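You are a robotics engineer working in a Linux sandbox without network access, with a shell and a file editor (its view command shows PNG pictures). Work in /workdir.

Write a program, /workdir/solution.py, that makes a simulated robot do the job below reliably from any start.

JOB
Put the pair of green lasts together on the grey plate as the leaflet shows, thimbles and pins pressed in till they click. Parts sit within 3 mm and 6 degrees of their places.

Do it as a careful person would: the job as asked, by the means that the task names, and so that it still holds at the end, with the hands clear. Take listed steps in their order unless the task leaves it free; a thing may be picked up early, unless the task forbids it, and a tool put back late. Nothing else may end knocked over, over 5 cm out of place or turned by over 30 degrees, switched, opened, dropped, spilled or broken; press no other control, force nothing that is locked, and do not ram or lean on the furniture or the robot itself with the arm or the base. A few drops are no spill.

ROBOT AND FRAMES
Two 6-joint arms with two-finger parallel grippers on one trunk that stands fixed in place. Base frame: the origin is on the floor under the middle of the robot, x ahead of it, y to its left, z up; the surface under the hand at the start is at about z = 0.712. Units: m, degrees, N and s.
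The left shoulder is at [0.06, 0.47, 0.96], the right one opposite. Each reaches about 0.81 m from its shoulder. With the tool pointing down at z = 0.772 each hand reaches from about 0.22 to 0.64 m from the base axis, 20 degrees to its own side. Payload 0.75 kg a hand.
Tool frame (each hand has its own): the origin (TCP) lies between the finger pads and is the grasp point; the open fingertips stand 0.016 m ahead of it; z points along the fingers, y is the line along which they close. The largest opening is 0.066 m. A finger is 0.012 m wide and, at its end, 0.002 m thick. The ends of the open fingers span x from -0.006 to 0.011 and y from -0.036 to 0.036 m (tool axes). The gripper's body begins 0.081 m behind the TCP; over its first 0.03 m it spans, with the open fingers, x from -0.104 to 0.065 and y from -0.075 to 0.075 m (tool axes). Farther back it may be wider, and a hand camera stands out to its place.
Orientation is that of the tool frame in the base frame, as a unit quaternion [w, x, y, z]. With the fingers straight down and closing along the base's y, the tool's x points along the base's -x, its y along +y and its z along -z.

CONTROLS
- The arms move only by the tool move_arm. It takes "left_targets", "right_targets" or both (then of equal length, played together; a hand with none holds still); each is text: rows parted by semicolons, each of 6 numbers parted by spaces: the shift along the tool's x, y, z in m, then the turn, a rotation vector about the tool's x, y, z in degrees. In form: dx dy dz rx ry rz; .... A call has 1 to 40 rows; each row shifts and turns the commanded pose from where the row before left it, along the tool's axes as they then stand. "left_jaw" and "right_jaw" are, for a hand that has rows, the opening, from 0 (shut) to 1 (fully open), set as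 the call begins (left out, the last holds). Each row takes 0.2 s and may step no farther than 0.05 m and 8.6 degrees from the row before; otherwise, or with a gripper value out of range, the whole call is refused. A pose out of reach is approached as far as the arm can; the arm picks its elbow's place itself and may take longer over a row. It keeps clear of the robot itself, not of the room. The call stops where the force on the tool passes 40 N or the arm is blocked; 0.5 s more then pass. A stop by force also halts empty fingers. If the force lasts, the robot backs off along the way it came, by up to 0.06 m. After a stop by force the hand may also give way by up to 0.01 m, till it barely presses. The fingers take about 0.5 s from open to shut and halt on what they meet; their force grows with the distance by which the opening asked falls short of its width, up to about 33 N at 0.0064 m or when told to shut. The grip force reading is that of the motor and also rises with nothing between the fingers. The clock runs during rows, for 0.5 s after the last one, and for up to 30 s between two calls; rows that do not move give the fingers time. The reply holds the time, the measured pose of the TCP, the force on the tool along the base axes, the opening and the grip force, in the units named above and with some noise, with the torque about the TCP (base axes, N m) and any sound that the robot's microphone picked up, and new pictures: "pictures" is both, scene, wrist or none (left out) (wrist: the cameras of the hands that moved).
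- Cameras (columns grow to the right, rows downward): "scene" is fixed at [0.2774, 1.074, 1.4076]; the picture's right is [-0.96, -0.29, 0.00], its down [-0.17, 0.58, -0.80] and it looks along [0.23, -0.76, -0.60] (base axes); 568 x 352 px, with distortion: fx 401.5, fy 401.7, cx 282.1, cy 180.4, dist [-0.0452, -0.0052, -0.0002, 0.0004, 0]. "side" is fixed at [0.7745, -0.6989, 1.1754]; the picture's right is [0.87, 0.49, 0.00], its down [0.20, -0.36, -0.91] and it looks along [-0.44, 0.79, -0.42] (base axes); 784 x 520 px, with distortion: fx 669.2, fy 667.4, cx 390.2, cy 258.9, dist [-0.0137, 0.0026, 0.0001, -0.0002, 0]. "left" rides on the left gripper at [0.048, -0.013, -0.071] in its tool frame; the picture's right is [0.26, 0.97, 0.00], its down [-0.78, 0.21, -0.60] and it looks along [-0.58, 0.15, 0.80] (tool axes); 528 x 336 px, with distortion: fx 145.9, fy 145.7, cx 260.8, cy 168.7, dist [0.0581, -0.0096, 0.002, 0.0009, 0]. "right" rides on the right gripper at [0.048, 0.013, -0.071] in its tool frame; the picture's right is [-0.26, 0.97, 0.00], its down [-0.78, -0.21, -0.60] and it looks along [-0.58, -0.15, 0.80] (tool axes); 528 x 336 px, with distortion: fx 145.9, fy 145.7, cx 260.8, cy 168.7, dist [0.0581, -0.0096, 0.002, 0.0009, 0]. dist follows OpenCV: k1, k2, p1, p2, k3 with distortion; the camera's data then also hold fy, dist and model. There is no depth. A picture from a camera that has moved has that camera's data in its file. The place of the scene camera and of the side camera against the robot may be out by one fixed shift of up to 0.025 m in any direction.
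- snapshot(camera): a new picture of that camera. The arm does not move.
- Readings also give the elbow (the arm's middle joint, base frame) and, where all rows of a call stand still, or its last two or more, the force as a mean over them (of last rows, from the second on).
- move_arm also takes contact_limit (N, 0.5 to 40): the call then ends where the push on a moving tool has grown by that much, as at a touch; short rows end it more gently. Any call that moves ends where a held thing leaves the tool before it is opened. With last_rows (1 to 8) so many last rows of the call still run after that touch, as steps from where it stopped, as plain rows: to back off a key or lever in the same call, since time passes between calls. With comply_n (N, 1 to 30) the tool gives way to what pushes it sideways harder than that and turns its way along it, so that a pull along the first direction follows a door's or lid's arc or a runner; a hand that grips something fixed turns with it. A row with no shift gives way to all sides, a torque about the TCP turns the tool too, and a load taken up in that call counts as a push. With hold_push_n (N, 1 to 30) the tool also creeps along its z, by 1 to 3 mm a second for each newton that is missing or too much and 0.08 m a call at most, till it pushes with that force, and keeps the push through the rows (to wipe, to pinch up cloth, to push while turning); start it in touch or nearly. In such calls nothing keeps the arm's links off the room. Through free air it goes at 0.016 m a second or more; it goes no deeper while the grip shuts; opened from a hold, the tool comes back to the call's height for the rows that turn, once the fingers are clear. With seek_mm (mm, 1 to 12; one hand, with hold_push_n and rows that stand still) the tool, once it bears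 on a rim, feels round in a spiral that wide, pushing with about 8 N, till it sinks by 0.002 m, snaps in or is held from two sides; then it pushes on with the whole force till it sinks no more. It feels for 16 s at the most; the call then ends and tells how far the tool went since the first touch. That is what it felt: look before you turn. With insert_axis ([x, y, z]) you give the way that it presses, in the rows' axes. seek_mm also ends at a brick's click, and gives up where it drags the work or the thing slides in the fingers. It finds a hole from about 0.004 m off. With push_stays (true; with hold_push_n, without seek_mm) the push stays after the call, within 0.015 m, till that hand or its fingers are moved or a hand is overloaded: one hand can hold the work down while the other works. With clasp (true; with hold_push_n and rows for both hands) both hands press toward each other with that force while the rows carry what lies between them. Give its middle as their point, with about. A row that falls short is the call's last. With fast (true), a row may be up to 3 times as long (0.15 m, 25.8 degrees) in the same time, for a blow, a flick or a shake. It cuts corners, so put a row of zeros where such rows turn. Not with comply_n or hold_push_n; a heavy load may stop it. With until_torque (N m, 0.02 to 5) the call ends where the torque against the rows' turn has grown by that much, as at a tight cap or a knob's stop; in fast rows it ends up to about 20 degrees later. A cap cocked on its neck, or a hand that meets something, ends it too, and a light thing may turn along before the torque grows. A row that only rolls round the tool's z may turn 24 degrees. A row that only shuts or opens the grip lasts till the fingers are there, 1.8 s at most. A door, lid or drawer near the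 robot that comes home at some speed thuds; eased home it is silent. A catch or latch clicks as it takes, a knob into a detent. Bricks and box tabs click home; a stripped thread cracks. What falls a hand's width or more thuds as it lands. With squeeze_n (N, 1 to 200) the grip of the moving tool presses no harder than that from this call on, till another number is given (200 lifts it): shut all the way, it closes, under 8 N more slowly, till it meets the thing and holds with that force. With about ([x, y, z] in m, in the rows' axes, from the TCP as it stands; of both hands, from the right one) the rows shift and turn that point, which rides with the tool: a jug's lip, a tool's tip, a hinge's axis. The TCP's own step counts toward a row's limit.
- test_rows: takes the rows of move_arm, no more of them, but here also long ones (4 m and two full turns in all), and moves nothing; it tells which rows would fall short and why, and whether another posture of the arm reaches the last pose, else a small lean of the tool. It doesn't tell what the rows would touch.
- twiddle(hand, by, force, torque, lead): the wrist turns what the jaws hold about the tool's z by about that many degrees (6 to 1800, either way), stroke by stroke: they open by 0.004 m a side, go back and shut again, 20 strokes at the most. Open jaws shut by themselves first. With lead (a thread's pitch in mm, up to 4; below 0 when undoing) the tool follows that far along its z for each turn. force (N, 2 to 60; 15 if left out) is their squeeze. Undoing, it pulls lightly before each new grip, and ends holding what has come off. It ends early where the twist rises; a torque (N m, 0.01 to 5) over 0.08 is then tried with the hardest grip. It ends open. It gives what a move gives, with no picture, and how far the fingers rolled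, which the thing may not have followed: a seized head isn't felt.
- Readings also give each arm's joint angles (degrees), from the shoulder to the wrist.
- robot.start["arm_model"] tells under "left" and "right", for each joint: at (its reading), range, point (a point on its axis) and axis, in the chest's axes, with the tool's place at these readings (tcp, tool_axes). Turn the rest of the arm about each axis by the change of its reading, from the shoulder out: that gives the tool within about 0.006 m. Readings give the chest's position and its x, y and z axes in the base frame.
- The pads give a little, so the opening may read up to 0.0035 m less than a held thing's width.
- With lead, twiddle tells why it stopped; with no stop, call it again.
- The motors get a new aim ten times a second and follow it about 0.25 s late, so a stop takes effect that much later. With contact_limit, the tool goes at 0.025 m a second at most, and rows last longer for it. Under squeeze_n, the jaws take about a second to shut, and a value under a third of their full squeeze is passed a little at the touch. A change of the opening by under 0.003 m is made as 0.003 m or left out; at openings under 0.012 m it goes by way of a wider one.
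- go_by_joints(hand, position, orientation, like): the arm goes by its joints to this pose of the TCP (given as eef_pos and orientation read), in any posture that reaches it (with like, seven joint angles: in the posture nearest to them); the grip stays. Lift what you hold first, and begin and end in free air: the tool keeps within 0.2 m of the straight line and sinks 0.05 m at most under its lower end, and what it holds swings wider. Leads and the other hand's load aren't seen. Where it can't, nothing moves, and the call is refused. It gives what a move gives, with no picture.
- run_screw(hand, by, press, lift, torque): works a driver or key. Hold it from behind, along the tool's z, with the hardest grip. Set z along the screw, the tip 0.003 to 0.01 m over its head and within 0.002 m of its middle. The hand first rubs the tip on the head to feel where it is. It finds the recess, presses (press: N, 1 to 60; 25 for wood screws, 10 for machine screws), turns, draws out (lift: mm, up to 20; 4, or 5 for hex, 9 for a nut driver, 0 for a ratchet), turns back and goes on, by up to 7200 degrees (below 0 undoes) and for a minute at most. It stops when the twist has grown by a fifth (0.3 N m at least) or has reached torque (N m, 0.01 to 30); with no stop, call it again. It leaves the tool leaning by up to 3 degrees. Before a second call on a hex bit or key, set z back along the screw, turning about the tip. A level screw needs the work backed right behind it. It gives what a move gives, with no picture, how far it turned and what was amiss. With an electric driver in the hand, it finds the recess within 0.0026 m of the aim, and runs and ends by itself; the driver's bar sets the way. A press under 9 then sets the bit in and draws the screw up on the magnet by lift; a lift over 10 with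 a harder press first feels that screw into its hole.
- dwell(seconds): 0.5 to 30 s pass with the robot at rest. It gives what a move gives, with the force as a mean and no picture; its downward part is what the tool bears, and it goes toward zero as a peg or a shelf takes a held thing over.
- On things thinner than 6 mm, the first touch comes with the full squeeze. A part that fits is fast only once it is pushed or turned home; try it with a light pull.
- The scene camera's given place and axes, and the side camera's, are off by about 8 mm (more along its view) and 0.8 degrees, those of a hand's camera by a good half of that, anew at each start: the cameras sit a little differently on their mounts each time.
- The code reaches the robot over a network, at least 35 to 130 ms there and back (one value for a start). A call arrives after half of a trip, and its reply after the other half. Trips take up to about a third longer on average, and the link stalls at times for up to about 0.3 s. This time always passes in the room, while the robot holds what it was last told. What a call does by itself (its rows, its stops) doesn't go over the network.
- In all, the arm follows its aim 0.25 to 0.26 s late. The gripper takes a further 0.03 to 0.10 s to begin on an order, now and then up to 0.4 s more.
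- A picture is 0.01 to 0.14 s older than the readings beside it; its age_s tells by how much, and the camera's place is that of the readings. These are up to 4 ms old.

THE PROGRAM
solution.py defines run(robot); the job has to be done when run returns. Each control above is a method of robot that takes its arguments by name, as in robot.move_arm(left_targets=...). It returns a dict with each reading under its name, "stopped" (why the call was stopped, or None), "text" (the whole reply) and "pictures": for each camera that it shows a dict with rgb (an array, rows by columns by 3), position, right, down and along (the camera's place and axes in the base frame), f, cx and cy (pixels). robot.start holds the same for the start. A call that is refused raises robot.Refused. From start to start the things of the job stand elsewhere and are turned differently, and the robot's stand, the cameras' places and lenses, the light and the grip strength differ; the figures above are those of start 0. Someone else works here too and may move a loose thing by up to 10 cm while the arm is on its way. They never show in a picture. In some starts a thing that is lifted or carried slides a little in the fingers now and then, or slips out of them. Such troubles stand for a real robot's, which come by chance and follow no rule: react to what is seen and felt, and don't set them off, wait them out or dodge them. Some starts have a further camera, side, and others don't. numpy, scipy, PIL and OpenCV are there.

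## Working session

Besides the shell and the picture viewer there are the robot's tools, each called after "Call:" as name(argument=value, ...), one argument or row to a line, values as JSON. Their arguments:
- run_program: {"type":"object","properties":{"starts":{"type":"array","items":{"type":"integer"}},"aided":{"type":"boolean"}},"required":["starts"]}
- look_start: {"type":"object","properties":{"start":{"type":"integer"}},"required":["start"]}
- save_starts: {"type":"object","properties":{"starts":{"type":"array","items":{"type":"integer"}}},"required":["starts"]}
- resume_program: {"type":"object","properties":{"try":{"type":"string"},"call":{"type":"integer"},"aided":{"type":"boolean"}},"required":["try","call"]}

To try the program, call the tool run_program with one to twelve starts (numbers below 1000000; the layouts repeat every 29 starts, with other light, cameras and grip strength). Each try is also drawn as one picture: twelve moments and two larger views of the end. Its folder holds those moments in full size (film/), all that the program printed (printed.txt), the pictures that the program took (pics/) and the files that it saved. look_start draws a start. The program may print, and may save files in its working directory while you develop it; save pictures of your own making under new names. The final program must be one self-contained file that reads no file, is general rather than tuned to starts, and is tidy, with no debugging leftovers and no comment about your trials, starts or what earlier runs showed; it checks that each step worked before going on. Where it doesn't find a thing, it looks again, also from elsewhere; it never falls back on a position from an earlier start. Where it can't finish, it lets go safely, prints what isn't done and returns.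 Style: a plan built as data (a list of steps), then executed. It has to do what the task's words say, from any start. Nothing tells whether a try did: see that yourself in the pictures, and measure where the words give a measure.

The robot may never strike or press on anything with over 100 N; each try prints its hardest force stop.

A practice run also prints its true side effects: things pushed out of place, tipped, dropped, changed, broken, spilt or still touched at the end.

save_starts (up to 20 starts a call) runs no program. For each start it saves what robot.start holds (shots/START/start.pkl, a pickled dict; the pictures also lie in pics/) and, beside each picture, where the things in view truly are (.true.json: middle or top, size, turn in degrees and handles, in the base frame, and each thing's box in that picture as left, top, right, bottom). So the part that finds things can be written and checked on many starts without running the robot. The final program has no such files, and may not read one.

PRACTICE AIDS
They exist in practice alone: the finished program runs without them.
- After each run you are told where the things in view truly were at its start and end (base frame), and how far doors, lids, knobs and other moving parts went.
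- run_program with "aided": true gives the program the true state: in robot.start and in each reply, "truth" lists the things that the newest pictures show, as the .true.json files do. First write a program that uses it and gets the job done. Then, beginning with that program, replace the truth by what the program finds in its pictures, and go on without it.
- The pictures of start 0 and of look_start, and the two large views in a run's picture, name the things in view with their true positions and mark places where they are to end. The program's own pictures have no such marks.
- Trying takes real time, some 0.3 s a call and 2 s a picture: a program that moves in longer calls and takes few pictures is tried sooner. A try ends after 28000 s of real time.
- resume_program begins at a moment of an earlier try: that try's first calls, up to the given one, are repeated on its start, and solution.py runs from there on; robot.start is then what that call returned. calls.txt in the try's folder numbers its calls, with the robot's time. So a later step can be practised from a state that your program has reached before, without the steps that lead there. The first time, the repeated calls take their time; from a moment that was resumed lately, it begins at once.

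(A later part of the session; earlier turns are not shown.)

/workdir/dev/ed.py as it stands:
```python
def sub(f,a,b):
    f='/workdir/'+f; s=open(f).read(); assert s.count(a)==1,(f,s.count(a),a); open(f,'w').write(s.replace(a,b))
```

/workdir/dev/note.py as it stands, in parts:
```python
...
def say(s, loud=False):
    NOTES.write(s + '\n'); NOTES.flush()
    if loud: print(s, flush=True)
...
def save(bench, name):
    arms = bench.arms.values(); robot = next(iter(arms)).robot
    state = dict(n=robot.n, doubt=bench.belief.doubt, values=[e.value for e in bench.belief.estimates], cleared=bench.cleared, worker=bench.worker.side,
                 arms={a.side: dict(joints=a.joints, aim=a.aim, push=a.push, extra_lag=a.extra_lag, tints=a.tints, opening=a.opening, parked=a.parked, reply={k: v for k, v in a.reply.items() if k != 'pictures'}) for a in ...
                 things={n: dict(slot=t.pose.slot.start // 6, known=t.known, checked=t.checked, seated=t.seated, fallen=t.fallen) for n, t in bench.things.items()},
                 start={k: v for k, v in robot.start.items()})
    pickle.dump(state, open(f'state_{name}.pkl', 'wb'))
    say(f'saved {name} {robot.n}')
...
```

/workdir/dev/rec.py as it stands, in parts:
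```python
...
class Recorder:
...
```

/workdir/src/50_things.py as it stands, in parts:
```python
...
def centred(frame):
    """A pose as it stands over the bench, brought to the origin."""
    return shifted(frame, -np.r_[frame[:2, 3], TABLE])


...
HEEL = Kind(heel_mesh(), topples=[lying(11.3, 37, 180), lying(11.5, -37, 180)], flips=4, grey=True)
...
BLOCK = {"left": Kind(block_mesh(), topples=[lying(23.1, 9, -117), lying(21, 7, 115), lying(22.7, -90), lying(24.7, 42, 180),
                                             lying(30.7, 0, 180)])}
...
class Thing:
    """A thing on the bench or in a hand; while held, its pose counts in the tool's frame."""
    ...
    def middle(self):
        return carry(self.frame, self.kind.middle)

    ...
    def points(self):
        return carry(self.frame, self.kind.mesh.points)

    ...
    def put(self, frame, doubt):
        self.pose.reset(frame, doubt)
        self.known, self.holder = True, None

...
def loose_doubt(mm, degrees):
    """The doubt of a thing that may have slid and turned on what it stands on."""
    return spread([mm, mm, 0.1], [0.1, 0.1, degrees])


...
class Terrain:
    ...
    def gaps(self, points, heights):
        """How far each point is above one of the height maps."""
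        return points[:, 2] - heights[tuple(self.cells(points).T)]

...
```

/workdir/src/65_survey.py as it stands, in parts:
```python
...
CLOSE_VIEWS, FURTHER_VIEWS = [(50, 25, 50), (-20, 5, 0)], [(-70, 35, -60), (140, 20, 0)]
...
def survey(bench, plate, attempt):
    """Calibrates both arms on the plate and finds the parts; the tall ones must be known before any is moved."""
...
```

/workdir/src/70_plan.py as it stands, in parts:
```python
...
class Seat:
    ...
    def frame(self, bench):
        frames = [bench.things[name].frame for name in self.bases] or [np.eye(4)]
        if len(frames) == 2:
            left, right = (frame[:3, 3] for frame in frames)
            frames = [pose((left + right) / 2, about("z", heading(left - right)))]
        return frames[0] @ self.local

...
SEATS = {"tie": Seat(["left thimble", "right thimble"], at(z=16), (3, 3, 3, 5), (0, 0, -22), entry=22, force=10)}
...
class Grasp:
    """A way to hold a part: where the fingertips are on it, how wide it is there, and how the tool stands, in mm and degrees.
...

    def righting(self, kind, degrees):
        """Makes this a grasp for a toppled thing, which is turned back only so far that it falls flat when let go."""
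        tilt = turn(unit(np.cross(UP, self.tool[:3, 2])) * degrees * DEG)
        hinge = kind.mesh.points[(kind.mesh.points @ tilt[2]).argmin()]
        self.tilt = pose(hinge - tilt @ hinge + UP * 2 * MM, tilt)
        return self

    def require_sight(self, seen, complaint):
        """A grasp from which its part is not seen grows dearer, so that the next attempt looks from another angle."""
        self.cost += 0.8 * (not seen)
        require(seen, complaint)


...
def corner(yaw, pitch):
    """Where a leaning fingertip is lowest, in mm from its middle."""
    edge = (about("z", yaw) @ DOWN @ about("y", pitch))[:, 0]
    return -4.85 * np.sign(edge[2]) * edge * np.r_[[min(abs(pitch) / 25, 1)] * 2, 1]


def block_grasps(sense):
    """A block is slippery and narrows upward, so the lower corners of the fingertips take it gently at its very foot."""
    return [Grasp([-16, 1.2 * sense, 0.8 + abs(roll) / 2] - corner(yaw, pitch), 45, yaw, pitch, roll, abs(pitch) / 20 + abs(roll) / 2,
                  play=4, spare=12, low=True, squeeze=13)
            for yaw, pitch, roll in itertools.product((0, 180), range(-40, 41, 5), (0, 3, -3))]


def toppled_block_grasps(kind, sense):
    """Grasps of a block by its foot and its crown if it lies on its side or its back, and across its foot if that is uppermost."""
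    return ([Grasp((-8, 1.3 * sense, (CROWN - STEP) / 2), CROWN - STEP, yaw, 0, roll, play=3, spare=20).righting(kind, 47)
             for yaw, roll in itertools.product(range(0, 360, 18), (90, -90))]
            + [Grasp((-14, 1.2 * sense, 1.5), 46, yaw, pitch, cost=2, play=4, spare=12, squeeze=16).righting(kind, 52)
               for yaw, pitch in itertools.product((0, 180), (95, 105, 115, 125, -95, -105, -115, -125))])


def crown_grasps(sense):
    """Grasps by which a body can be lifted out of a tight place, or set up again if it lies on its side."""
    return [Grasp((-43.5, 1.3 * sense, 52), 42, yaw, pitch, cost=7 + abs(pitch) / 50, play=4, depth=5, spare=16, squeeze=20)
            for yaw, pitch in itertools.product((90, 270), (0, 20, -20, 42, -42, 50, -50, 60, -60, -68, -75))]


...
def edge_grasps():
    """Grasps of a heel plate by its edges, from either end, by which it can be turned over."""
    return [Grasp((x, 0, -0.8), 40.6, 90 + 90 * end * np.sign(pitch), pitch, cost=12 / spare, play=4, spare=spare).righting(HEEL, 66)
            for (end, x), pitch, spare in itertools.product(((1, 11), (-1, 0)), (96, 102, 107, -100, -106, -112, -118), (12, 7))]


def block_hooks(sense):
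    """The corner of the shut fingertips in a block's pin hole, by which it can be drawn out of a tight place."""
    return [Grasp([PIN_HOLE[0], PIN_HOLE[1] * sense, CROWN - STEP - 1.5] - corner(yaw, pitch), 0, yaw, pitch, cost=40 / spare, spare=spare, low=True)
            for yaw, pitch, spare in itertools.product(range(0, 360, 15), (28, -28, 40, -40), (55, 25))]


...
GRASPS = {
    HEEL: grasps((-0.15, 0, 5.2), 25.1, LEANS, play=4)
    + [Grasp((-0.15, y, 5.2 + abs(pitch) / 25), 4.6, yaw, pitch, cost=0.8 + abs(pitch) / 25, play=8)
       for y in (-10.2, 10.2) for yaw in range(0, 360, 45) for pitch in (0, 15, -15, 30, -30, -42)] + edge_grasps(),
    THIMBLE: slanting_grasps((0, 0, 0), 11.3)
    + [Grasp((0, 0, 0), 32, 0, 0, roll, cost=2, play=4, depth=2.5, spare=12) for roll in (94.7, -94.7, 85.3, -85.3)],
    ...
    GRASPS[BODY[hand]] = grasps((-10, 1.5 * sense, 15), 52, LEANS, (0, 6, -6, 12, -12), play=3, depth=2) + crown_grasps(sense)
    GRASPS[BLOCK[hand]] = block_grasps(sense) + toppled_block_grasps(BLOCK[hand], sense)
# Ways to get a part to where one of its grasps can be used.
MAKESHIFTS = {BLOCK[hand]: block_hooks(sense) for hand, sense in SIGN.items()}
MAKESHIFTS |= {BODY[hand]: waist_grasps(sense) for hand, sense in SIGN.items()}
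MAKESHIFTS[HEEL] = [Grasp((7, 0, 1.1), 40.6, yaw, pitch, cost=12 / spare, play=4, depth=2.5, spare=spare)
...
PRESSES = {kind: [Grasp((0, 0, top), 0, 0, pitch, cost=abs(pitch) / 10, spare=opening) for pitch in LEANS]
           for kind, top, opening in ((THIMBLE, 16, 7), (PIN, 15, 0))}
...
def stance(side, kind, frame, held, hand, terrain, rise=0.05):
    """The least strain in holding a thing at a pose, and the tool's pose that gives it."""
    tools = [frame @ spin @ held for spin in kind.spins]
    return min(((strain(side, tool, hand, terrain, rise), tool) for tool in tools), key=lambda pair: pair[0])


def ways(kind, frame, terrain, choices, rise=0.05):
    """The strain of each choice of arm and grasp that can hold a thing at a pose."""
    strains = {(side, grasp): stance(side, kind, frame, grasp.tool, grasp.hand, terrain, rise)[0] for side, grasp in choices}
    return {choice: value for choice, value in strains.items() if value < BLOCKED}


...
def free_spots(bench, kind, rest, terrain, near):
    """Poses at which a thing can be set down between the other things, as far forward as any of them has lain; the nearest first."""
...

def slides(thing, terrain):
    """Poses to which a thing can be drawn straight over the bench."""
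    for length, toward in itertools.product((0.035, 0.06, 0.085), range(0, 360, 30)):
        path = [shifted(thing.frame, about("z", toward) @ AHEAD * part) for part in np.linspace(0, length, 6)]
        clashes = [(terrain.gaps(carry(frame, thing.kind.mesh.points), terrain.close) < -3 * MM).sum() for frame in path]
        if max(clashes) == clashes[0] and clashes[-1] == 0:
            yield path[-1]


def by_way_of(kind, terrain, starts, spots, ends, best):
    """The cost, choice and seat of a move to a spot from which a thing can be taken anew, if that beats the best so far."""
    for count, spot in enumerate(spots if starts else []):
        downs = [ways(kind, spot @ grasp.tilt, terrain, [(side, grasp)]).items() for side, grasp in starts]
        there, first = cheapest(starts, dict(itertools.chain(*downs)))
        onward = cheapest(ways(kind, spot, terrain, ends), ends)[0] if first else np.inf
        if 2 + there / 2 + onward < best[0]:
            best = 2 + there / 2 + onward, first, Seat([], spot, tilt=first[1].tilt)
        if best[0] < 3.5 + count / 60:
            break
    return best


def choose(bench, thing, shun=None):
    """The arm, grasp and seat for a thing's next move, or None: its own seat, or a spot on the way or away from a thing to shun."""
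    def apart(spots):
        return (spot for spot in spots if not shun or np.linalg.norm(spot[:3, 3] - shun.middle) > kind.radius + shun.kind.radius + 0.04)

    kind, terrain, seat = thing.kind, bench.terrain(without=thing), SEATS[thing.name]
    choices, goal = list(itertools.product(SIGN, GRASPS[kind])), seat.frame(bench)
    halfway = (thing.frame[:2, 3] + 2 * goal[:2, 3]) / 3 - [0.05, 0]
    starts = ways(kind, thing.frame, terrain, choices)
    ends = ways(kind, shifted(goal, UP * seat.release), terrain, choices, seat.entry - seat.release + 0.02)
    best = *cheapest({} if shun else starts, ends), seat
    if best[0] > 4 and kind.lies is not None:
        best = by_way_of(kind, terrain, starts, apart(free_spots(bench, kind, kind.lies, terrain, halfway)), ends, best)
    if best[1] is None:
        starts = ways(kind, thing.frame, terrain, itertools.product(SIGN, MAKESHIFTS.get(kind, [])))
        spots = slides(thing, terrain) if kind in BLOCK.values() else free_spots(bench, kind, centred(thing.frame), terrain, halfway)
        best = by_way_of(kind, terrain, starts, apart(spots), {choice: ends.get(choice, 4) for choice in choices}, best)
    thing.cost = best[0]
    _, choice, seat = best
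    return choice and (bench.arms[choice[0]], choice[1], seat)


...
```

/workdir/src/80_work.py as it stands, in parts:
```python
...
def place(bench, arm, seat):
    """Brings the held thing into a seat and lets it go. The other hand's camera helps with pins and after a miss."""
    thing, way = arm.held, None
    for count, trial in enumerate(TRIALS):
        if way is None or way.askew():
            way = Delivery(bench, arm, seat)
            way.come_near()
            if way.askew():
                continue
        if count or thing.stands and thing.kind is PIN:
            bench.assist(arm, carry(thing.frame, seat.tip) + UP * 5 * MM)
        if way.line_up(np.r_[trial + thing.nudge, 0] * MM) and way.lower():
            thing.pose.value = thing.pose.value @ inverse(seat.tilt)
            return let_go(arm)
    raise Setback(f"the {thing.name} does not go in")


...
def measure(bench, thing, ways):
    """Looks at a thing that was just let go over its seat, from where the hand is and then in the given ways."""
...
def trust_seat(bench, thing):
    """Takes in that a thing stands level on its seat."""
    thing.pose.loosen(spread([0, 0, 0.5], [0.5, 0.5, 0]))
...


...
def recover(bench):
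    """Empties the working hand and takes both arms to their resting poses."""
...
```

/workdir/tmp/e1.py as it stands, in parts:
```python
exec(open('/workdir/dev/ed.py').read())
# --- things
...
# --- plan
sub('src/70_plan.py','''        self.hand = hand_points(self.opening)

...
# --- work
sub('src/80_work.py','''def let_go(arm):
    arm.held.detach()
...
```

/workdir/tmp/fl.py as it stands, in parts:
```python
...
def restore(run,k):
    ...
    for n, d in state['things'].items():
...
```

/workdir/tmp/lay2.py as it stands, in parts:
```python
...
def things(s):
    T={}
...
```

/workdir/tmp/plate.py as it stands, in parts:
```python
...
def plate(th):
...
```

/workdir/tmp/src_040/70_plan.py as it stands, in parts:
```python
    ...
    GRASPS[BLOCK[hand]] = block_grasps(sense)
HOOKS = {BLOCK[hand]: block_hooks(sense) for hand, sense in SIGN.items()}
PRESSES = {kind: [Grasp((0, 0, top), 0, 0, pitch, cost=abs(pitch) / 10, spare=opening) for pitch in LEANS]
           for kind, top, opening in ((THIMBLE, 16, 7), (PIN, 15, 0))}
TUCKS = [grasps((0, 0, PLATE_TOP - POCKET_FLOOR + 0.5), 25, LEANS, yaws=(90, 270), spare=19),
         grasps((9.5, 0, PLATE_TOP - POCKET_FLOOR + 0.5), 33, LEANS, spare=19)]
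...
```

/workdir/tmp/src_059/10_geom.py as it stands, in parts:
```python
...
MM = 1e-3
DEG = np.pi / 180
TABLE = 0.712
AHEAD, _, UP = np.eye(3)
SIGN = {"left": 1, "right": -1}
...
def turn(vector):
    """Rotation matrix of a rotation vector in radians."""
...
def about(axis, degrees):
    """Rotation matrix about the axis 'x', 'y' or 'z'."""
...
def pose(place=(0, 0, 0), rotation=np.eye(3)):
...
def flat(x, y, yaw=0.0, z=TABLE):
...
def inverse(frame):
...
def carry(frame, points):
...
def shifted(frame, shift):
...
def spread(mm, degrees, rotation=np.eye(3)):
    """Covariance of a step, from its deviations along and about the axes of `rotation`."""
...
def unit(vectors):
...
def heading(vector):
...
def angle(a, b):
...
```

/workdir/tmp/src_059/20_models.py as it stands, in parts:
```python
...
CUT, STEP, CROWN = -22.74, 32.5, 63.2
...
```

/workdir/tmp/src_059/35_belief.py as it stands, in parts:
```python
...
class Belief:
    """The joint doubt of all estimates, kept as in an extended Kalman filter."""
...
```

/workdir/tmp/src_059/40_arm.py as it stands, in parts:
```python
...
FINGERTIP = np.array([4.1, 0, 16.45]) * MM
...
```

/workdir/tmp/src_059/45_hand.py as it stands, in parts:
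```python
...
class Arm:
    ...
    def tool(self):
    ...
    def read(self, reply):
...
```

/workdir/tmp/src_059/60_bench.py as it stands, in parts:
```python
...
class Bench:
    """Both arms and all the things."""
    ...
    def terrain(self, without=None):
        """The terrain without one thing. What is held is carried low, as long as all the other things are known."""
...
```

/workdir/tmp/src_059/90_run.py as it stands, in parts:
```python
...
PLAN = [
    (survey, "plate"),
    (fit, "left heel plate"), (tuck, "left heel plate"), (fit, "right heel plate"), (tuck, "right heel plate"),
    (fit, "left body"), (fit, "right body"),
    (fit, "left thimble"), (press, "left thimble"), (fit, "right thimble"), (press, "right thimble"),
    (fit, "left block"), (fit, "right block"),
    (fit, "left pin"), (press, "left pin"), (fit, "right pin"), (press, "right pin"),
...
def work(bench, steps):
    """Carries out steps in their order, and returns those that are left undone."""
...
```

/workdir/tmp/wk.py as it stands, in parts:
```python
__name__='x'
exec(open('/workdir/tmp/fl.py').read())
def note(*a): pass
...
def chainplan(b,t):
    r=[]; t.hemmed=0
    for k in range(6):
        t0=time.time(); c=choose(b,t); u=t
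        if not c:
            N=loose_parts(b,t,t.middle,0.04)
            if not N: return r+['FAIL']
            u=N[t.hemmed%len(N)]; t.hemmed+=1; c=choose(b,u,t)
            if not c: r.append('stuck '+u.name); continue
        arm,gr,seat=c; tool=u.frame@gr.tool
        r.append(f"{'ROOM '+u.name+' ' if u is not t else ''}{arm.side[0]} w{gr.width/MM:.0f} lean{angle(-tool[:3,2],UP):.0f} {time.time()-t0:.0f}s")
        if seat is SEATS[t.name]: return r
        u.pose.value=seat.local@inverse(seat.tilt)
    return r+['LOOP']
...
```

```bash
cd /workdir && cat > tmp/wk2.py <<'EOF'
__name__='x'
exec(open('/workdir/tmp/fl.py').read())
for run,side,k,p in (('043_start206','left',4,(368,279,15)),('044_start212','left',4,(430,150,97)),('043_start204','left',0,(288,246,72)),('043_start210','right',0,(451,-174,149)),('043_start211','right',3,(402,-166,48))):
    b=restore(run,11+(side=='right')); t=b.things[side+' block']; ter=b.terrain(without=t); f=flat(p[0]*MM,p[1]*MM,p[2])@t.kind.topples[k]; t.pose.value=f
    G=GRASPS[t.kind][102:]; print(run,k,b.plate.middle)
    for s in SIGN: print(' ',s,[(round(angle(-(f@g.tool)[:3,2],UP)),round(stance(s,t.kind,f,g.tool,g.hand,ter)[0],1)) for g in G if angle(-(f@g.tool)[:3,2],UP)<68].__str__().replace('np.float64',''))
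EOF
python3 tmp/wk2.py; cat src/40_arm.py | head -70
```

```text
043_start206 4 [0.46 0.07 0.73]
  left [(65, np.int64(104)), (55, (0.9)), (65, inf), (55, inf), (65, inf), (55, inf), (65, np.int64(160)), (55, np.int64(105))]
  right [(65, inf), (55, inf), (65, inf), (55, inf), (65, inf), (55, inf), (65, inf), (55, inf)]
044_start212 4 [0.46 0.02 0.73]
  left [(65, (1.0)), (55, (0.4)), (65, inf), (55, inf), (65, inf), (55, inf), (65, np.int64(178)), (55, np.int64(131))]
  right [(65, inf), (55, inf), (65, inf), (55, inf), (65, inf), (55, inf), (65, inf), (55, inf)]
043_start204 0 [0.35 0.02 0.73]
  left [(28, inf), (38, inf), (52, inf), (67, np.int64(230)), (65, inf), (50, inf), (36, inf), (28, inf), (28, inf), (38, inf), (52, inf), (67, np.int64(125)), (65, inf), (50, inf), (36, inf), (28, inf), (67, np.int64(277)), (67, np.int64(261))]
  right [(28, inf), (38, inf), (52, inf), (67, inf), (65, inf), (50, inf), (36, inf), (28, inf), (28, inf), (38, inf), (52, inf), (67, inf), (65, inf), (50, inf), (36, inf), (28, inf), (67, inf), (67, inf)]
043_start210 0 [0.45 0.02 0.73]
  left [(28, inf), (28, inf), (36, inf), (50, inf), (65, inf), (67, inf), (52, inf), (38, inf), (28, inf), (28, inf), (36, inf), (50, inf), (65, inf), (67, inf), (52, inf), (38, inf), (67, inf), (67, inf)]
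  right [(28, inf), (28, inf), (36, inf), (50, inf), (65, inf), (67, inf), (52, inf), (38, inf), (28, inf), (28, inf), (36, inf), (50, inf), (65, inf), (67, inf), (52, inf), (38, inf), (67, np.int64(210)), (67, np.int64(211))]
043_start211 3 [0.41 0.06 0.73]
  left [(67, inf), (57, inf), (50, inf), (48, inf), (50, inf), (57, inf), (67, inf), (67, inf), (57, inf), (50, inf), (48, inf), (50, inf), (57, inf), (67, inf), (43, inf), (33, inf), (23, inf), (13, inf), (43, inf), (33, inf), (23, inf), (13, inf)]
  right [(67, np.int64(223)), (57, np.int64(172)), (50, np.int64(160)), (48, np.int64(150)), (50, np.int64(137)), (57, inf), (67, inf), (67, np.int64(201)), (57, np.int64(166)), (50, np.int64(155)), (48, np.int64(141)), (50, inf), (57, inf), (67, inf), (43, np.int64(114)), (33, inf), (23, inf), (13, np.int64(110)), (43, inf), (33, inf), (23, inf), (13, np.int64(107))]


# ---------------------------------------------------------------- arm geometry

JOINT_LOW = np.array([-175, -104, 2, -175, -105, -175])
JOINT_HIGH = np.array([175, 70, 178, 175, 126, 175])
LINKS = np.array([[0, 0, 0], [0.0595, 0, 0.3], [0, 0, 0.2], [0, 0, 0.1], [0, 0, 0], [0, 0, 0.1998]])
LINK_MASSES = np.array([0, 0.8, 0.32, 0.42, 0.1, 0.85])
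LINK_CENTRES = np.array([[0, 0, 0], [0.02, 0, 0.23], [0, 0, 0.1], [0, 0, 0.05], [0, 0, 0.045], [-0.012, 0, 0.1]])
FINGERTIP = np.array([4.1, 0, 16.45]) * MM


def shoulder(side):
    return np.array([0.06, 0.47 * SIGN[side], 0.96])


def chain(side, joints):
    """Tool pose, its Jacobian per degree, and the joints' gravity torques."""
    rotation, place = np.eye(3), shoulder(side)
    axes, pivots, centres = np.zeros((3, 6, 3))
    for k, axis in enumerate("zyyzyz"):
        rotation = rotation @ about(axis, joints[k])
        axes[k], pivots[k], centres[k] = rotation[:, "xyz".index(axis)], place, place + rotation @ LINK_CENTRES[k]
        place = place + rotation @ LINKS[k]
    masses = np.cumsum(LINK_MASSES[::-1])[::-1, None]
    moments = np.cumsum((LINK_MASSES[:, None] * centres)[::-1], 0)[::-1] - masses * pivots
    torques = 9.81 * (axes[:, 1] * moments[:, 0] - axes[:, 0] * moments[:, 1])
    return pose(place, rotation), np.c_[np.cross(axes, place - pivots), axes].T * DEG, torques


def joints_for(side, tool, margin=2.0):
    """The elbow-up joint angles for a tool pose, or None if it is out of reach."""
    wrist = tool[:3, 3] - tool[:3, 2] * LINKS[5, 2] - shoulder(side)
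    upper, fore, kink = np.linalg.norm(LINKS[1]), 0.3, np.arctan2(LINKS[1, 0], LINKS[1, 2])
    cosine = (wrist @ wrist - upper ** 2 - fore ** 2) / (2 * upper * fore)
    if abs(cosine) > np.cos((12 + margin) * DEG):
        return None
    bend = np.arccos(cosine)
    lift = np.arctan2(np.hypot(*wrist[:2]), wrist[2]) - np.arctan2(fore * np.sin(bend), upper + fore * cosine) - kink
    hand = (about("z", heading(wrist)) @ about("y", (lift + bend + kink) / DEG)).T @ tool[:3, :3]
    joints = np.array([heading(wrist), lift / DEG, (bend + kink) / DEG, heading(hand[:, 2]),
                       np.arccos(np.clip(hand[2, 2], -1, 1)) / DEG, heading(hand[2] * [-1, 1, 1])])
    if (joints < JOINT_LOW + margin).any() or (joints > JOINT_HIGH - margin).any() or joints[4] < 16 + margin:
        return None
    return joints


MISS_WEIGHTS = np.r_[1, 1, 0.6, [0.03] * 3]
SAFE_LOW, SAFE_HIGH = np.array([-173, -102, 24, -173, 15, -173]), JOINT_HIGH - 1


def levers(side, angles, point):
    """How each joint moves a point given in the tool's frame, weighted as a miss is."""
    tool, jacobian, _ = chain(side, angles)
    return lever(tool[:3, :3] @ point) @ jacobian * MISS_WEIGHTS[:, None]


def resolve(side, angles, miss, point, still=()):
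    """The change of the joints that best makes up a miss, without the `still` ones and within their limits."""
    effect, damping = levers(side, angles, point), np.full(6, 0.15 * MM)
    damping[list(still)] = 1
    for _ in range(3):
        change = np.linalg.solve(effect.T @ effect + np.diag(damping ** 2), effect.T @ (miss * MISS_WEIGHTS))
        damping[np.where(change > 0, angles + change > SAFE_HIGH, angles + change < SAFE_LOW)] = 1
    return change


def line(side, angles, tool, stride):
    """Joint angles along a straight line to a pose; at the end of a joint's range the tool's turn gives way."""
    start, end = (frame @ pose(FINGERTIP) for frame in (chain(side, angles)[0], tool))
```

```bash
cd /workdir && cat > tmp/e2.py <<'EOF'
exec(open('/workdir/dev/ed.py').read())
s=open('src/70_plan.py').read(); a=s.index('def toppled_block_grasps'); b=s.index('def crown_grasps')
s=s[:a]+'''def cross_grasps(sense, width, yaws, rolls):
    """Grasps by its foot and its crown of a block that lies on its side or its back."""
    return [Grasp((-8, 1.3 * sense, width / 2), width, yaw, 0, sign * roll, play=3, spare=19, squeeze=20)
            for yaw, roll, sign in itertools.product(yaws, rolls, (1, -1))]


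def foot_grasps(sense, pitches):
    """Grasps across the foot of a block that has it uppermost."""
    return [Grasp((-15, 1.2 * sense, 2.5), 45, 90 - 90 * sign, sign * pitch, cost=2, play=4, spare=13, squeeze=16)
            for pitch, sign in itertools.product(pitches, (1, -1))]


def rightings(kind, degrees, choices):
    """Grasps by which a toppled thing is turned back only to a tilt from which it falls into a better rest."""
    for grasp in choices:
        tilt = turn(unit(np.cross(UP, grasp.tool[:3, 2])) * degrees * DEG)
        hinge = kind.mesh.points[(kind.mesh.points @ tilt[2]).argmin()]
        grasp.tilt = pose(hinge - tilt @ hinge + UP * 2 * MM, tilt)
    return choices


'''+s[b:]
a=s.index('    def righting(self'); b=s.index('    def require_sight')
s=s[:a]+s[b:]
open('src/70_plan.py','w').write(s)
sub('src/70_plan.py','.righting(HEEL, 66)','')
sub('src/70_plan.py','''for pitch in (0, 15, -15, 30, -30, -42)] + edge_grasps(),''','''for pitch in (0, 15, -15, 30, -30, -42)] + rightings(HEEL, 66, edge_grasps()),''')
sub('src/70_plan.py','''    GRASPS[BLOCK[hand]] = block_grasps(sense) + toppled_block_grasps(BLOCK[hand], sense)
''','''    GRASPS[BLOCK[hand]] = (block_grasps(sense) + rightings(BLOCK[hand], 47, cross_grasps(sense, CROWN - STEP, range(0, 360, 18), [90]))
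                           + rightings(BLOCK[hand], 55, foot_grasps(sense, (95, 105, 115)))
                           + rightings(BLOCK[hand], 90, foot_grasps(sense, (-130, -140))))
''')
sub('src/70_plan.py','''MAKESHIFTS = {BLOCK[hand]: block_hooks(sense) for hand, sense in SIGN.items()}
''','''HOOKS = {BLOCK[hand]: block_hooks(sense) for hand, sense in SIGN.items()}
MAKESHIFTS = {BLOCK[hand]: cross_grasps(sense, 35, (0, 20, -20, 180, 160, 200), (105, 117)) + foot_grasps(sense, range(120, 221, 20))
              for hand, sense in SIGN.items()}
''')
sub('src/70_plan.py','''        starts = ways(kind, thing.frame, terrain, itertools.product(SIGN, MAKESHIFTS.get(kind, [])))
        spots = slides(thing, terrain) if kind in BLOCK.values() else free_spots(bench, kind, centred(thing.frame), terrain, halfway)
''','''        hooks = HOOKS.get(kind, []) * bool(thing.frame[2, 2] > 0.9)
        starts = ways(kind, thing.frame, terrain, itertools.product(SIGN, hooks or MAKESHIFTS.get(kind, [])))
        spots = slides(thing, terrain) if hooks else free_spots(bench, kind, centred(thing.frame), terrain, halfway)
''')
sub('src/80_work.py','''            thing.pose.value = thing.pose.value @ inverse(seat.tilt)
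''','''            thing.fallen = angle(thing.frame[:3, 2], UP) > 30 and thing.kind not in PRESSES
            thing.pose.value = thing.pose.value @ inverse(seat.tilt)
''')
EOF
python3 tmp/e2.py; python3 - <<'EOF'
exec(open('/workdir/dev/lib.py').read())
for g in GRASPS[BLOCK['left']][-10:]: print(g.tool[:3,2], (g.tilt@g.tool)[:3,2], g.tilt[:3,0])
EOF
(timeout 560 python3 tmp/wk.py 0 block 0 4 > tmp/o0.txt 2>&1 &  timeout 560 python3 tmp/wk.py 1 block 1 3 > tmp/o1.txt 2>&1; wait); cat tmp/o0.txt; grep -c . tmp/o1.txt; grep -E "FAIL|LOOP|ROOM" tmp/o1.txt
```

```text
[-1.    0.    0.09] [-0.64  0.   -0.77] [0.57 0.   0.82]
[-1.    0.    0.09] [-0.64  0.   -0.77] [0.57 0.   0.82]
[-0.97  0.    0.26] [-0.77  0.   -0.64] [0.57 0.   0.82]
[-0.97  0.    0.26] [-0.77  0.   -0.64] [0.57 0.   0.82]
[-0.91  0.    0.42] [-0.87  0.   -0.5 ] [0.57 0.   0.82]
[-0.91  0.    0.42] [-0.87  0.   -0.5 ] [0.57 0.   0.82]
[0.77 0.   0.64] [ 0.64  0.   -0.77] [ 0.  0. -1.]
[ 0.77 -0.    0.64] [ 0.64 -0.   -0.77] [ 0.  0. -1.]
[0.64 0.   0.77] [ 0.77  0.   -0.64] [ 0.  0. -1.]
[ 0.64 -0.    0.77] [ 0.77 -0.   -0.64] [ 0.  0. -1.]
200 r 0 [ 559 -285] -66 r w31 lean50 0s | r w45 lean0 0s
200 r 4 [ 519 -504] 63 r w45 lean40 2s | r w45 lean0 0s
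202 r 0 [ 429 -174] 138 r w35 lean9 2s | r w31 lean36 0s | r w45 lean20 0s
202 r 4 [ 459 -120] 112 r w45 lean40 1s | r w45 lean20 0s
204 l 0 [348 147] 82 l w31 lean52 0s | l w45 lean0 0s
204 l 4 [375 168] 86 l w45 lean20 5s | l w45 lean50 0s | l w45 lean0 0s
206 l 0 [367 300] 72 l w31 lean38 0s | l w45 lean0 0s
206 l 4 [395 268] -18 l w45 lean40 1s | l w45 lean0 0s
208 l 0 [390  78] 96 l w31 lean28 0s | r w45 lean0 0s
208 l 4 [441  40] 24 l w45 lean0 3s | r w45 lean40 1s | r w45 lean0 0s
210 l 0 [454 209] 93 l w31 lean28 0s | l w45 lean0 0s
210 l 4 [417 189] -149 l w45 lean40 0s | l w45 lean0 0s
212 r 0 [ 523 -120] -146 r w35 lean9 2s | r w31 lean28 0s | r w45 lean10 0s
212 r 4 [ 468 -133] 131 r w45 lean40 1s | r w45 lean10 0s
214 r 0 [ 330 -320] -20 r w31 lean28 1s | r w45 lean0 0s
214 r 4 [ 359 -194] 97 r w45 lean20 4s | r w45 lean40 0s | r w45 lean0 0s
216 r 0 [ 467 -156] 114 r w35 lean9 2s | r w31 lean36 0s | r w45 lean0 0s
216 r 4 [ 447 -185] -32 r w45 lean0 4s | r w45 lean40 0s | r w45 lean0 0s
218 r 0 [368 -72] -82 r w31 lean28 0s | l w45 lean0 0s
218 r 4 [ 386 -119] 26 r w45 lean40 0s | l w45 lean0 0s
220 r 0 [429 -55] -99 r w31 lean28 0s | l w45 lean15 0s
220 r 4 [457 -52] 25 r w45 lean50 1s | l w45 lean15 0s
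222 l 0 [312 259] -76 l w31 lean28 0s | l w45 lean5 0s
222 l 4 [252 239] 176 l w45 lean40 1s | l w45 lean5 0s
22
```

```bash
cd /workdir && cat > tmp/e3.py <<'EOF'
exec(open('/workdir/dev/ed.py').read())
sub('src/70_plan.py','(95, 105, 115)','(-95, -105, -115)')
sub('src/70_plan.py','(-130, -140)','(130, 140)')
sub('src/80_work.py','''angle(thing.frame[:3, 2], UP) > 30 and thing.kind not in PRESSES''','''bool(thing.kind.topples and thing.frame[2, 2] < 0.9)''')
s=open('src/70_plan.py').read(); a=s.index('def slides('); b=s.index('def by_way_of')
s=s[:a]+'''def slides(thing, terrain, way):
    """Poses to which a thing can be slid straight over the bench in one direction."""
    for length in (0.035, 0.06, 0.085):
        path = [shifted(thing.frame, way * part) for part in np.linspace(0, length, 6)]
        clashes = [(terrain.gaps(carry(frame, thing.kind.mesh.points), terrain.close) < -3 * MM).sum() for frame in path]
        if max(clashes) == clashes[0] and clashes[-1] == 0:
            yield path[-1]


def shoves(thing, way):
    """The shut fingertips on the bench behind a thing, by which it can be pushed in one direction."""
    foot = np.r_[thing.middle[:2], thing.points[:, 2].min()]
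    point = (foot + way * ((thing.points - foot) @ (way - 0.3 * UP)).min()) / MM - 8 * way + UP
    touches = [Grasp(point - corner(heading(way) + yaw, pitch), 0, heading(way) + yaw, pitch, cost=5 + abs(yaw - 180) / 90, spare=0, low=True)
               for yaw, pitch in ((180, 0), (180, 20), (0, 0), (0, -20), *itertools.product((90, 270), (0, 20, -20)))]
    for touch in touches:
        touch.tool = inverse(thing.frame) @ touch.tool
    return touches


'''+s[b:]
a=s.index('        hooks = HOOKS'); b=s.index('    thing.cost')
s=s[:a]+'''        starts = ways(kind, thing.frame, terrain, itertools.product(SIGN, MAKESHIFTS.get(kind, [])))
        ends = {choice: ends.get(choice, 4) for choice in choices}
        best = by_way_of(kind, terrain, starts, apart(free_spots(bench, kind, centred(thing.frame), terrain, halfway)), ends, best)
    if best[1] is None and kind.topples:
        hooks = HOOKS.get(kind, []) * bool(thing.frame[2, 2] > 0.9)
        for way in (about("z", toward) @ AHEAD for toward in range(0, 360, 20)):
            starts = ways(kind, thing.frame, terrain, itertools.product(SIGN, hooks + shoves(thing, way)))
            best = by_way_of(kind, terrain, starts, apart(slides(thing, terrain, way)), ends, best)
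'''+s[b:]
open('src/70_plan.py','w').write(s)
s=open('tmp/wk.py').read()
s=s.replace("""        keep=""","""        if os.environ.get('ADJ'):
            cells=np.argwhere(ter.near>TABLE+0.008)*ter.CELL+ter.LOW; m=carry(f,t.kind.middle)[:2]; w=np.r_[unit(cells[np.linalg.norm(cells-m,axis=1).argmin()]-m),0]
            for _ in range(100):
                if ter.gaps(carry(f,t.kind.mesh.points),ter.near).min()<-2*MM: break
                f=shifted(f,w*MM)
        keep=""")
s=s.replace("""w{gr.width/MM:.0f} lean""","""w{gr.width/MM:.0f}{'SHOVE' if gr.opening==0 else ''} lean""")
open('tmp/wk.py','w').write(s)
EOF
python3 tmp/e3.py; python3 - <<'EOF'
exec(open('/workdir/dev/lib.py').read())
t=Thing(Belief(),'left block',BLOCK['left']); t.put(flat(0,0,0),spread(1,1))
for g in shoves(t,AHEAD): print(carry(g.tool,FINGERTIP)/MM, g.tool[:3,2], g.tool[:3,0])
EOF
export ADJ=1; (timeout 570 python3 tmp/wk.py 0 block 0 3 5 > tmp/o0.txt 2>&1 &  timeout 570 python3 tmp/wk.py 1 "heel plate" 0 1 > tmp/o1.txt 2>&1; wait); grep -c . tmp/o0.txt tmp/o1.txt; grep -hE "FAIL|LOOP|ROOM|SHOVE|Error" tmp/o0.txt tmp/o1.txt
```

```text
[-39.95   1.69   1.  ] [-0.  0. -1.] [ 1. -0. -0.]
[-36.3    1.69   2.66] [ 0.34 -0.   -0.94] [ 0.94 -0.    0.34]
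[-39.95   1.69   1.  ] [ 0.  0. -1.] [-1.  0. -0.]
[-36.3    1.69   2.66] [ 0.34  0.   -0.94] [-0.94  0.   -0.34]
[-39.95   1.69   1.  ] [ 0.  0. -1.] [-0. -1. -0.]
[-39.95  -1.96   2.66] [-0.   -0.34 -0.94] [-0.   -0.94  0.34]
[-39.95   5.33   2.66] [ 0.    0.34 -0.94] [-0.   -0.94 -0.34]
[-39.95   1.69   1.  ] [-0. -0. -1.] [ 0.  1. -0.]
[-39.95   5.33   2.66] [ 0.    0.34 -0.94] [0.   0.94 0.34]
[-39.95  -1.96   2.66] [-0.   -0.34 -0.94] [ 0.    0.94 -0.34]
tmp/o0.txt:36
tmp/o1.txt:24
212 l 3 [396 279] 155 l w0SHOVE lean0 0s | l w45 lean43 0s | l w45 lean0 0s
218 l 3 [351 371] 175 l w0SHOVE lean20 0s | l w45 lean43 1s | l w45 lean0 0s
220 r 3 [443 -36] -7 r w0SHOVE lean20 0s | r w45 lean33 1s | l w45 lean15 0s
222 r 0 [232 -47] 141 FAIL
203 r 0 [338  34] 26 l w0SHOVE lean0 0s | r w41 lean36 0s | r w25 lean0 0s
207 l 1 [385 201] -70 l w0SHOVE lean20 0s | l w41 lean37 0s | l w25 lean0 0s
209 r 0 [ 403 -296] 140 ROOM right block r w45 lean3 1s | r w0SHOVE lean20 0s | r w41 lean31 0s | r w25 lean0 0s
209 r 1 [ 423 -365] -17 r w0SHOVE lean20 0s | r w41 lean31 0s | r w25 lean0 0s
213 r 0 [ 309 -145] 114 r w0SHOVE lean20 0s | r w41 lean41 0s | r w25 lean0 0s
217 r 0 [ 415 -323] 132 r w0SHOVE lean20 0s | r w41 lean47 0s | r w25 lean0 0s
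217 r 1 [ 427 -325] 29 r w0SHOVE lean20 0s | r w41 lean25 0s | r w25 lean0 0s
223 r 0 [ 384 -205] 60 ROOM right block r w45 lean15 1s | r w41 lean3 3s | r w41 lean25 0s | r w25 lean0 0s
223 r 1 [ 390 -184] -101 ROOM right block r w45 lean15 1s | r w41 lean36 0s | r w25 lean0 0s
```

```bash
cd /workdir && cat > tmp/e4.py <<'EOF'
exec(open('/workdir/dev/ed.py').read())
sub('src/70_plan.py','''    if best[1] is None:
        starts = ways(kind, thing.frame, terrain, itertools.product(SIGN, MAKESHIFTS.get(kind, [])))
        ends = {choice: ends.get(choice, 4) for choice in choices}
''','''    if best[1] is None:
        starts, ends = ways(kind, thing.frame, terrain, makeshifts), dict.fromkeys(choices, 4) | ends
''')
sub('src/70_plan.py','''        hooks = HOOKS.get(kind, []) * bool(thing.frame[2, 2] > 0.9)
''','''        hooks, ends = HOOKS.get(kind, []) * bool(thing.frame[2, 2] > 0.9), dict.fromkeys(makeshifts, 8) | ends
''')
sub('src/70_plan.py','''    choices, goal = list(itertools.product(SIGN, GRASPS[kind])), seat.frame(bench)
    halfway =''','''    choices, makeshifts = (list(itertools.product(SIGN, table.get(kind, []))) for table in (GRASPS, MAKESHIFTS))
    goal = seat.frame(bench)
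    halfway =''')
EOF
python3 tmp/e4.py; cat > dev/m4.py <<'EOF'
def run(robot):
    robot = Recorder(robot)
    try:
        STEP_NO, WHERE = CASES[min(CASES, key=lambda t: abs(t - robot.start['time']))]
        robot.start = robot.move_arm(left_targets="0 0 0 0 0 0", right_targets="0 0 0 0 0 0", left_jaw=1, right_jaw=1, pictures="wrist")
        b = Bench(robot); survey(b, b.plate, 2)
        for a, n in PLAN[1:STEP_NO]:
            t = b.things[n]; t.put(SEATS[n].frame(b), spread(0.7, 1)); t.seated = t.checked = True
        r = b.things[PLAN[STEP_NO][1]]; r.known = False
        for a, n in PLAN[1:STEP_NO]:
            if 'body' in n: measure(b, b.things[n], CLOSE_VIEWS); trust_seat(b, b.things[n])
        r.put(flat(*WHERE) if WHERE else SEATS[r.name].frame(b), loose_doubt(10, 20)); r.fallen, r.checked = True, False
        b.cleared = np.r_[b.cleared, b.plate.middle + [[0.04, 0.3, 0], [-0.1, 0.3, 0], [0.04, -0.4, 0], [-0.1, -0.4, 0]]]
        recover(b); save(b, str(STEP_NO))
        undone = work(b, PLAN[STEP_NO:STEP_NO + 1]); recover(b); print("Not done:", [n for _, n in undone][:1])
    except Exception:
        say(traceback.format_exc(), True)
CASES = {1095: (11, None), 780: (1, (0.46, 0.177, 111))}
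PATIENCE = 3
EOF
python3 dev/build.py dev/rec.py dev/note.py dev/m4.py; python3 tmp/pp.py 059_start279 ls 215 285
```

```text
2401 lines
216 r [ 510 -214  925]; 218 r [ 511 -289  925]; 221 r [ 511 -364  927]; 223 r [ 513 -440  927]; 225 r [ 511 -511  926]; 227 r [ 512 -572  924]; 230 r [ 324 -436  824]; 233 r [ 327 -374  841]; 236 r [ 288 -316  813]; 241 r [ 359 -379  841]; 244 r [ 519 -524  869]; 247 r [ 542 -445  887]; 249 r [ 513 -352  848]; 252 r [ 515 -470  881]; 254 r [ 320 -419  824]; 258 r [ 320 -356  841]; 262 l [439 135 837]; 265 l [489 174 856]; 268 l [439 178 872]; 270 l [438 178 821]; 272 l [439 176 797]; 282 l [438 178 790]; 284 l [438 178 809]; 
```

Call:
resume_program(
  try="059_start277",
  call=536,
  aided=true,
)

```text
start 277: the program ran to its end; ended at 1592 s after 203 calls; force stops 0; side effects: none; picture: runs/060_start277/film.png
truly, at the start (base frame, m): heel plate middle [0.5, 0.238, 0.718], turned -6.0 degrees; left last body middle [0.366, 0.111, 0.744], turned -2.0 degrees; left instep block middle [0.311, 0.196, 0.727], turned 77.0 degrees; heel plate middle [0.298, -0.184, 0.718], turned -63.0 degrees; right last body middle [0.417, -0.183, 0.744], turned -4.0 degrees; right instep block middle [0.354, -0.262, 0.727], turned 0.0 degrees; pair tie middle [0.348, 0.27, 0.734], turned 2.0 degrees; steel thimble middle [0.486, -0.42, 0.719], turned -103.0 degrees; brass pin middle [0.387, -0.326, 0.745], turned -88.0 degrees; steel thimble middle [0.466, -0.378, 0.719], turned -122.0 degrees; brass pin middle [0.431, -0.325, 0.745], turned -88.0 degrees; pairing plate middle [0.404, -0.03, 0.727], turned -90.0 degrees; pin rack middle [0.409, -0.325, 0.723], turned -88.0 degrees; tie rest middle [0.348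, 0.27, 0.723], turned 2.0 degrees; heel strap middle [0.306, 0.354, 0.765], turned to 0.0 degrees (shut 0.0, open 150.0); sandal upper middle [0.64, -0.12, 0.723], its own corners [[0.588, -0.207, 0.719], [0.715, -0.169, 0.719], [0.715, -0.071, 0.719], [0.573, -0.033, 0.719]], 100% lying open
truly, at the end (base frame, m): heel plate middle [0.353, 0.012, 0.728], turned 0.0 degrees; left last body middle [0.403, 0.012, 0.756], turned 0.0 degrees; left instep block middle [0.412, 0.013, 0.771], turned 0.0 degrees; heel plate middle [0.354, -0.073, 0.728], turned 0.0 degrees; right last body middle [0.404, -0.073, 0.756], turned 0.0 degrees; right instep block middle [0.354, -0.262, 0.727], turned 0.0 degrees; pair tie middle [0.348, 0.27, 0.734], turned 2.0 degrees; steel thimble middle [0.364, -0.073, 0.774], turned -110.0 degrees; brass pin middle [0.387, -0.326, 0.745], turned -88.0 degrees; steel thimble middle [0.363, 0.012, 0.774], turned -73.0 degrees; brass pin middle [0.431, -0.325, 0.745], turned -88.0 degrees; heel strap middle [0.306, 0.354, 0.765], turned to 0.0 degrees (shut 0.0, open 150.0); heel strap middle [0.306, 0.435, 0.765], turned to 0.0 degrees (shut 0.0, open 150.0); right shoe last middle [0.357, 0.353, 0.748], turned -2.0 degrees; left shoe last middle [0.357, 0.434, 0.748], turned 0.0 degrees; right lasted sandal middle [0.357, 0.351, 0.747], turned -2.0 degrees
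truly, parts that move: heel strap turns from 0 (shut) to 150 (open) degrees: 0 at the start, 0 to 0 on the way, 0 at the end; heel strap turns from 0 (shut) to 150 (open) degrees: 0 at the start, 0 to 0 on the way, 0 at the end; heel strap turns from 0 (shut) to 150 (open) degrees: 0 at the start, 0 to 0 on the way, 0 at the end
Not done: []
```

```bash
cd /workdir && sed -n '/saved 11/,$p' runs/060_start277/notes.txt | cut -c1-190
```

```text
saved 11 90
     inspect left block mark 0.70 at [419.   9. 758.]
     inspect left block mark 0.75 at [428. 154. 733.]
 105 == left block cost 2.9 relay l op 66.1 F [ 1 -2  2]  T [425 139 726] y-40 t119 est [423.1 139.6 725.7] y-39 t119
 116 at grasp       l op 50.2 F [-4  4  3] d 0.4 0.5 -0.6 | -0.1 -0.3 -0.6  T [425 139 726] y-40 t119 est [423.2 140.9 725.2] y-40 t119
 121 lifted         l op 30.4 F [ 4 -5 -5] d 0.4 0.1 0.5 | -0.0 0.7 0.4  T [425 140 745] y-40 t119 est [423.1 142.  744.6] y-39 t119
 131 hover          l op 30.4 F [0 0 2] d -0.5 -0.4 -2.1 | -0.2 0.0 -0.0  T [381 119 749] y66 t47 est [379.5 118.  748.9] y66 t47
 140 down           l op 30.4 F [-2  4  3] d -0.8 0.2 0.3 | -0.1 0.0 -0.2  T [381 119 742] y66 t47 est [379.7 117.5 742.5] y66 t47
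     inspect left block mark 0.76 at [369. 109. 712.]
 147 == left block cost 0.6 seat l op 66.1 F [ 1 -2  2]  T [370 117 727] y74 t0 est [368.9 116.1 727.2] y75 t0
 162 at grasp       l op 56.6 F [2 1 9] d -1.6 0.8 0.4 | 0.2 0.2 -0.1  T [370 117 727] y74 t0 est [369.3 116.  727.5] y75 t0
 163 eased          l op 57.0 F [-2  1  2]  T [370 117 727] y74 t0 est [369.3 116.  727.5] y75 t0
 168 lifted         l op 44.8 F [ 4 -6 -4] d 0.4 0.2 -0.4 | 0.4 0.4 -0.6  T [373 116 747] y75 t0 est [371.8 115.9 747.4] y76 t1
 174 hover          l op 44.8 F [ 1 -1  1] d -4.2 -2.2 1.5 | -0.3 0.3 -0.1  T [418  15 783] y0 t1 est [415.   15.  782.9] y1 t0
 181 hover          l op 44.8 F [-8 10  1] d -1.5 0.6 -1.7 | -0.9 -0.7 -0.1  T [415  12 786] y0 t2 est [412.3  12.2 786.2] y1 t1
 191 down           l op 44.8 F [-1  0  4] d 0.3 -0.3 0.1 | -1.3 -0.2 0.0  T [412  13 772] y0 t1 est [410.4  13.  771.9] y1 t1
 200 measured [1 1 1] l op 65.7 F [-10  11   0] d -1.1 -0.3 -0.3 | -0.0 0.9 -0.1  T [412  13 771] y0 t0 est [410.2  13.3 772.3] y1 t1
saved 12 200
```

Call:
resume_program(
  try="059_start279",
  call=244,
  aided=true,
)

```text
start 279: the program ran to its end; ended at 3104 s after 969 calls; force stops 6, the hardest at 51 N; side effects: none; picture: runs/061_start279/film.png
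truly, at the start (base frame, m): heel plate middle [0.51, 0.161, 0.718], turned 27.0 degrees; left last body middle [0.465, 0.08, 0.744], turned -1.0 degrees; left instep block middle [0.423, 0.161, 0.727], turned 5.0 degrees; heel plate middle [0.546, -0.319, 0.718], turned 34.0 degrees; right last body middle [0.475, -0.225, 0.744], turned 2.0 degrees; right instep block middle [0.424, -0.31, 0.727], turned 22.0 degrees; pair tie middle [0.488, 0.224, 0.734], turned 4.0 degrees; steel thimble middle [0.341, -0.358, 0.719], turned -91.0 degrees; brass pin middle [0.432, -0.375, 0.745], turned -90.0 degrees; steel thimble middle [0.573, -0.448, 0.719], turned 180.0 degrees; brass pin middle [0.476, -0.375, 0.745], turned -90.0 degrees; heel strap middle [0.356, 0.304, 0.765], turned to 0.0 degrees (shut 0.0, open 150.0); tie rest middle [0.488, 0.224, 0.723], turned 4.0 degrees; right shoe last middle [0.407, 0.303, 0.748], turned -2.0 degrees; right lasted sandal middle [0.407, 0.301, 0.747], turned -2.0 degrees; pin rack middle [0.454, -0.375, 0.723], turned -90.0 degrees
truly, at the end (base frame, m): heel plate middle [0.402, -0.037, 0.73], turned 5.0 degrees; left last body middle [0.465, 0.08, 0.744], turned -1.0 degrees; left instep block middle [0.366, 0.141, 0.727], turned 3.0 degrees; heel plate middle [0.546, -0.319, 0.718], turned 34.0 degrees; right last body middle [0.475, -0.225, 0.744], turned 2.0 degrees; right instep block middle [0.424, -0.31, 0.727], turned 22.0 degrees; pair tie middle [0.487, 0.231, 0.734], turned -2.0 degrees; steel thimble middle [0.341, -0.358, 0.719], turned -91.0 degrees; brass pin middle [0.432, -0.375, 0.745], turned -90.0 degrees; steel thimble middle [0.573, -0.448, 0.719], turned 180.0 degrees; brass pin middle [0.476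, -0.375, 0.745], turned -90.0 degrees; heel strap middle [0.356, 0.385, 0.765], turned to 0.0 degrees (shut 0.0, open 150.0); heel strap middle [0.397, 0.3, 0.765], turned to 0.6 degrees (shut 0.0, open 150.0); heel strap middle [0.349, 0.491, 0.765], turned to 0.0 degrees (shut 0.0, open 150.0); left shoe last middle [0.407, 0.384, 0.748], turned 0.0 degrees; left lasted sandal middle [0.407, 0.386, 0.747], turned 0.0 degrees
truly, parts that move: heel strap turns from 0 (shut) to 150 (open) degrees: 0 at the start, 0 to 11 on the way, 0.6 at the end; heel strap turns from 0 (shut) to 150 (open) degrees: 0 at the start, 0 to 0 on the way, 0 at the end; heel strap turns from 0 (shut) to 150 (open) degrees: 0 at the start, 0 to 2.7 on the way, 2.7 at the end; heel strap turns from 0 (shut) to 150 (open) degrees: 0 at the start, 0 to 0 on the way, 0 at the end; heel strap turns from 0 (shut) to 150 (open) degrees: 1.1 at the start, 1.1 to 1.1 on the way, 1.1 at the end; heel strap turns from 0 (shut) to 150 (open) degrees: 8.8 at the start, 8.8 to 8.8 on the way, 8.8 at the end; heel strap turns from 0 (shut) to 150 (open) degrees: 8 at the start, 8 to 8 on the way, 8 at the end; heel strap turns from 0 (shut) to 150 (open) degrees: 11 at the start, 1 to 11 on the way, 1 at the end
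To fit the left heel plate: the left arm was stopped: stopped in row 10 (left hand): the force on the tool passed its limit at 51 N (the readings are from after the stop); the commanded pose is now the measured one
To fit the left heel plate: the left arm was stopped: stopped in row 10 (left hand): the force on the tool passed its limit at 50 N (the readings are from after the stop); the commanded pose is now the measured one
To fit the left heel plate: the left arm was stopped: stopped in row 11 (left hand): the force on the tool passed its limit at 46 N (the readings are from after the stop); the commanded pose is now the measured one
To fit the left heel plate: the left arm was stopped: stopped in row 12 (left hand): the force on the tool passed its limit at 50 N (the readings are from after the stop); the commanded pose is now the measured one
To fit the left heel plate: the left arm was stopped: stopped in row 3 (left hand): the arm was blocked (hand on something outside); the commanded pose is now the measured one
To fit the left heel plate: the left arm was stopped: stopped in row 2 (left hand): the force on the tool passed its limit at 42 N (the readings are from after the stop); the commanded pose is now the measured one
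To fit the left heel plate: the left arm was stopped: stopped in row 9 (left hand): the held thing left the tool; the commanded pose is now the measured one
To fit the left heel plate: the left heel plate does not lie as it seemed to
To fit the left heel plate: the left arm was stopped: stopped in row 3 (left hand): the force on the tool passed its limit at 46 N (the readings are from after the stop); the commanded pose is now the measured one
To fit the left heel plate: the left arm was stopped: stopped in row 3 (left hand): the arm was blocked (hand on something outside); the commanded pose is now the measured one
Not done: []
```

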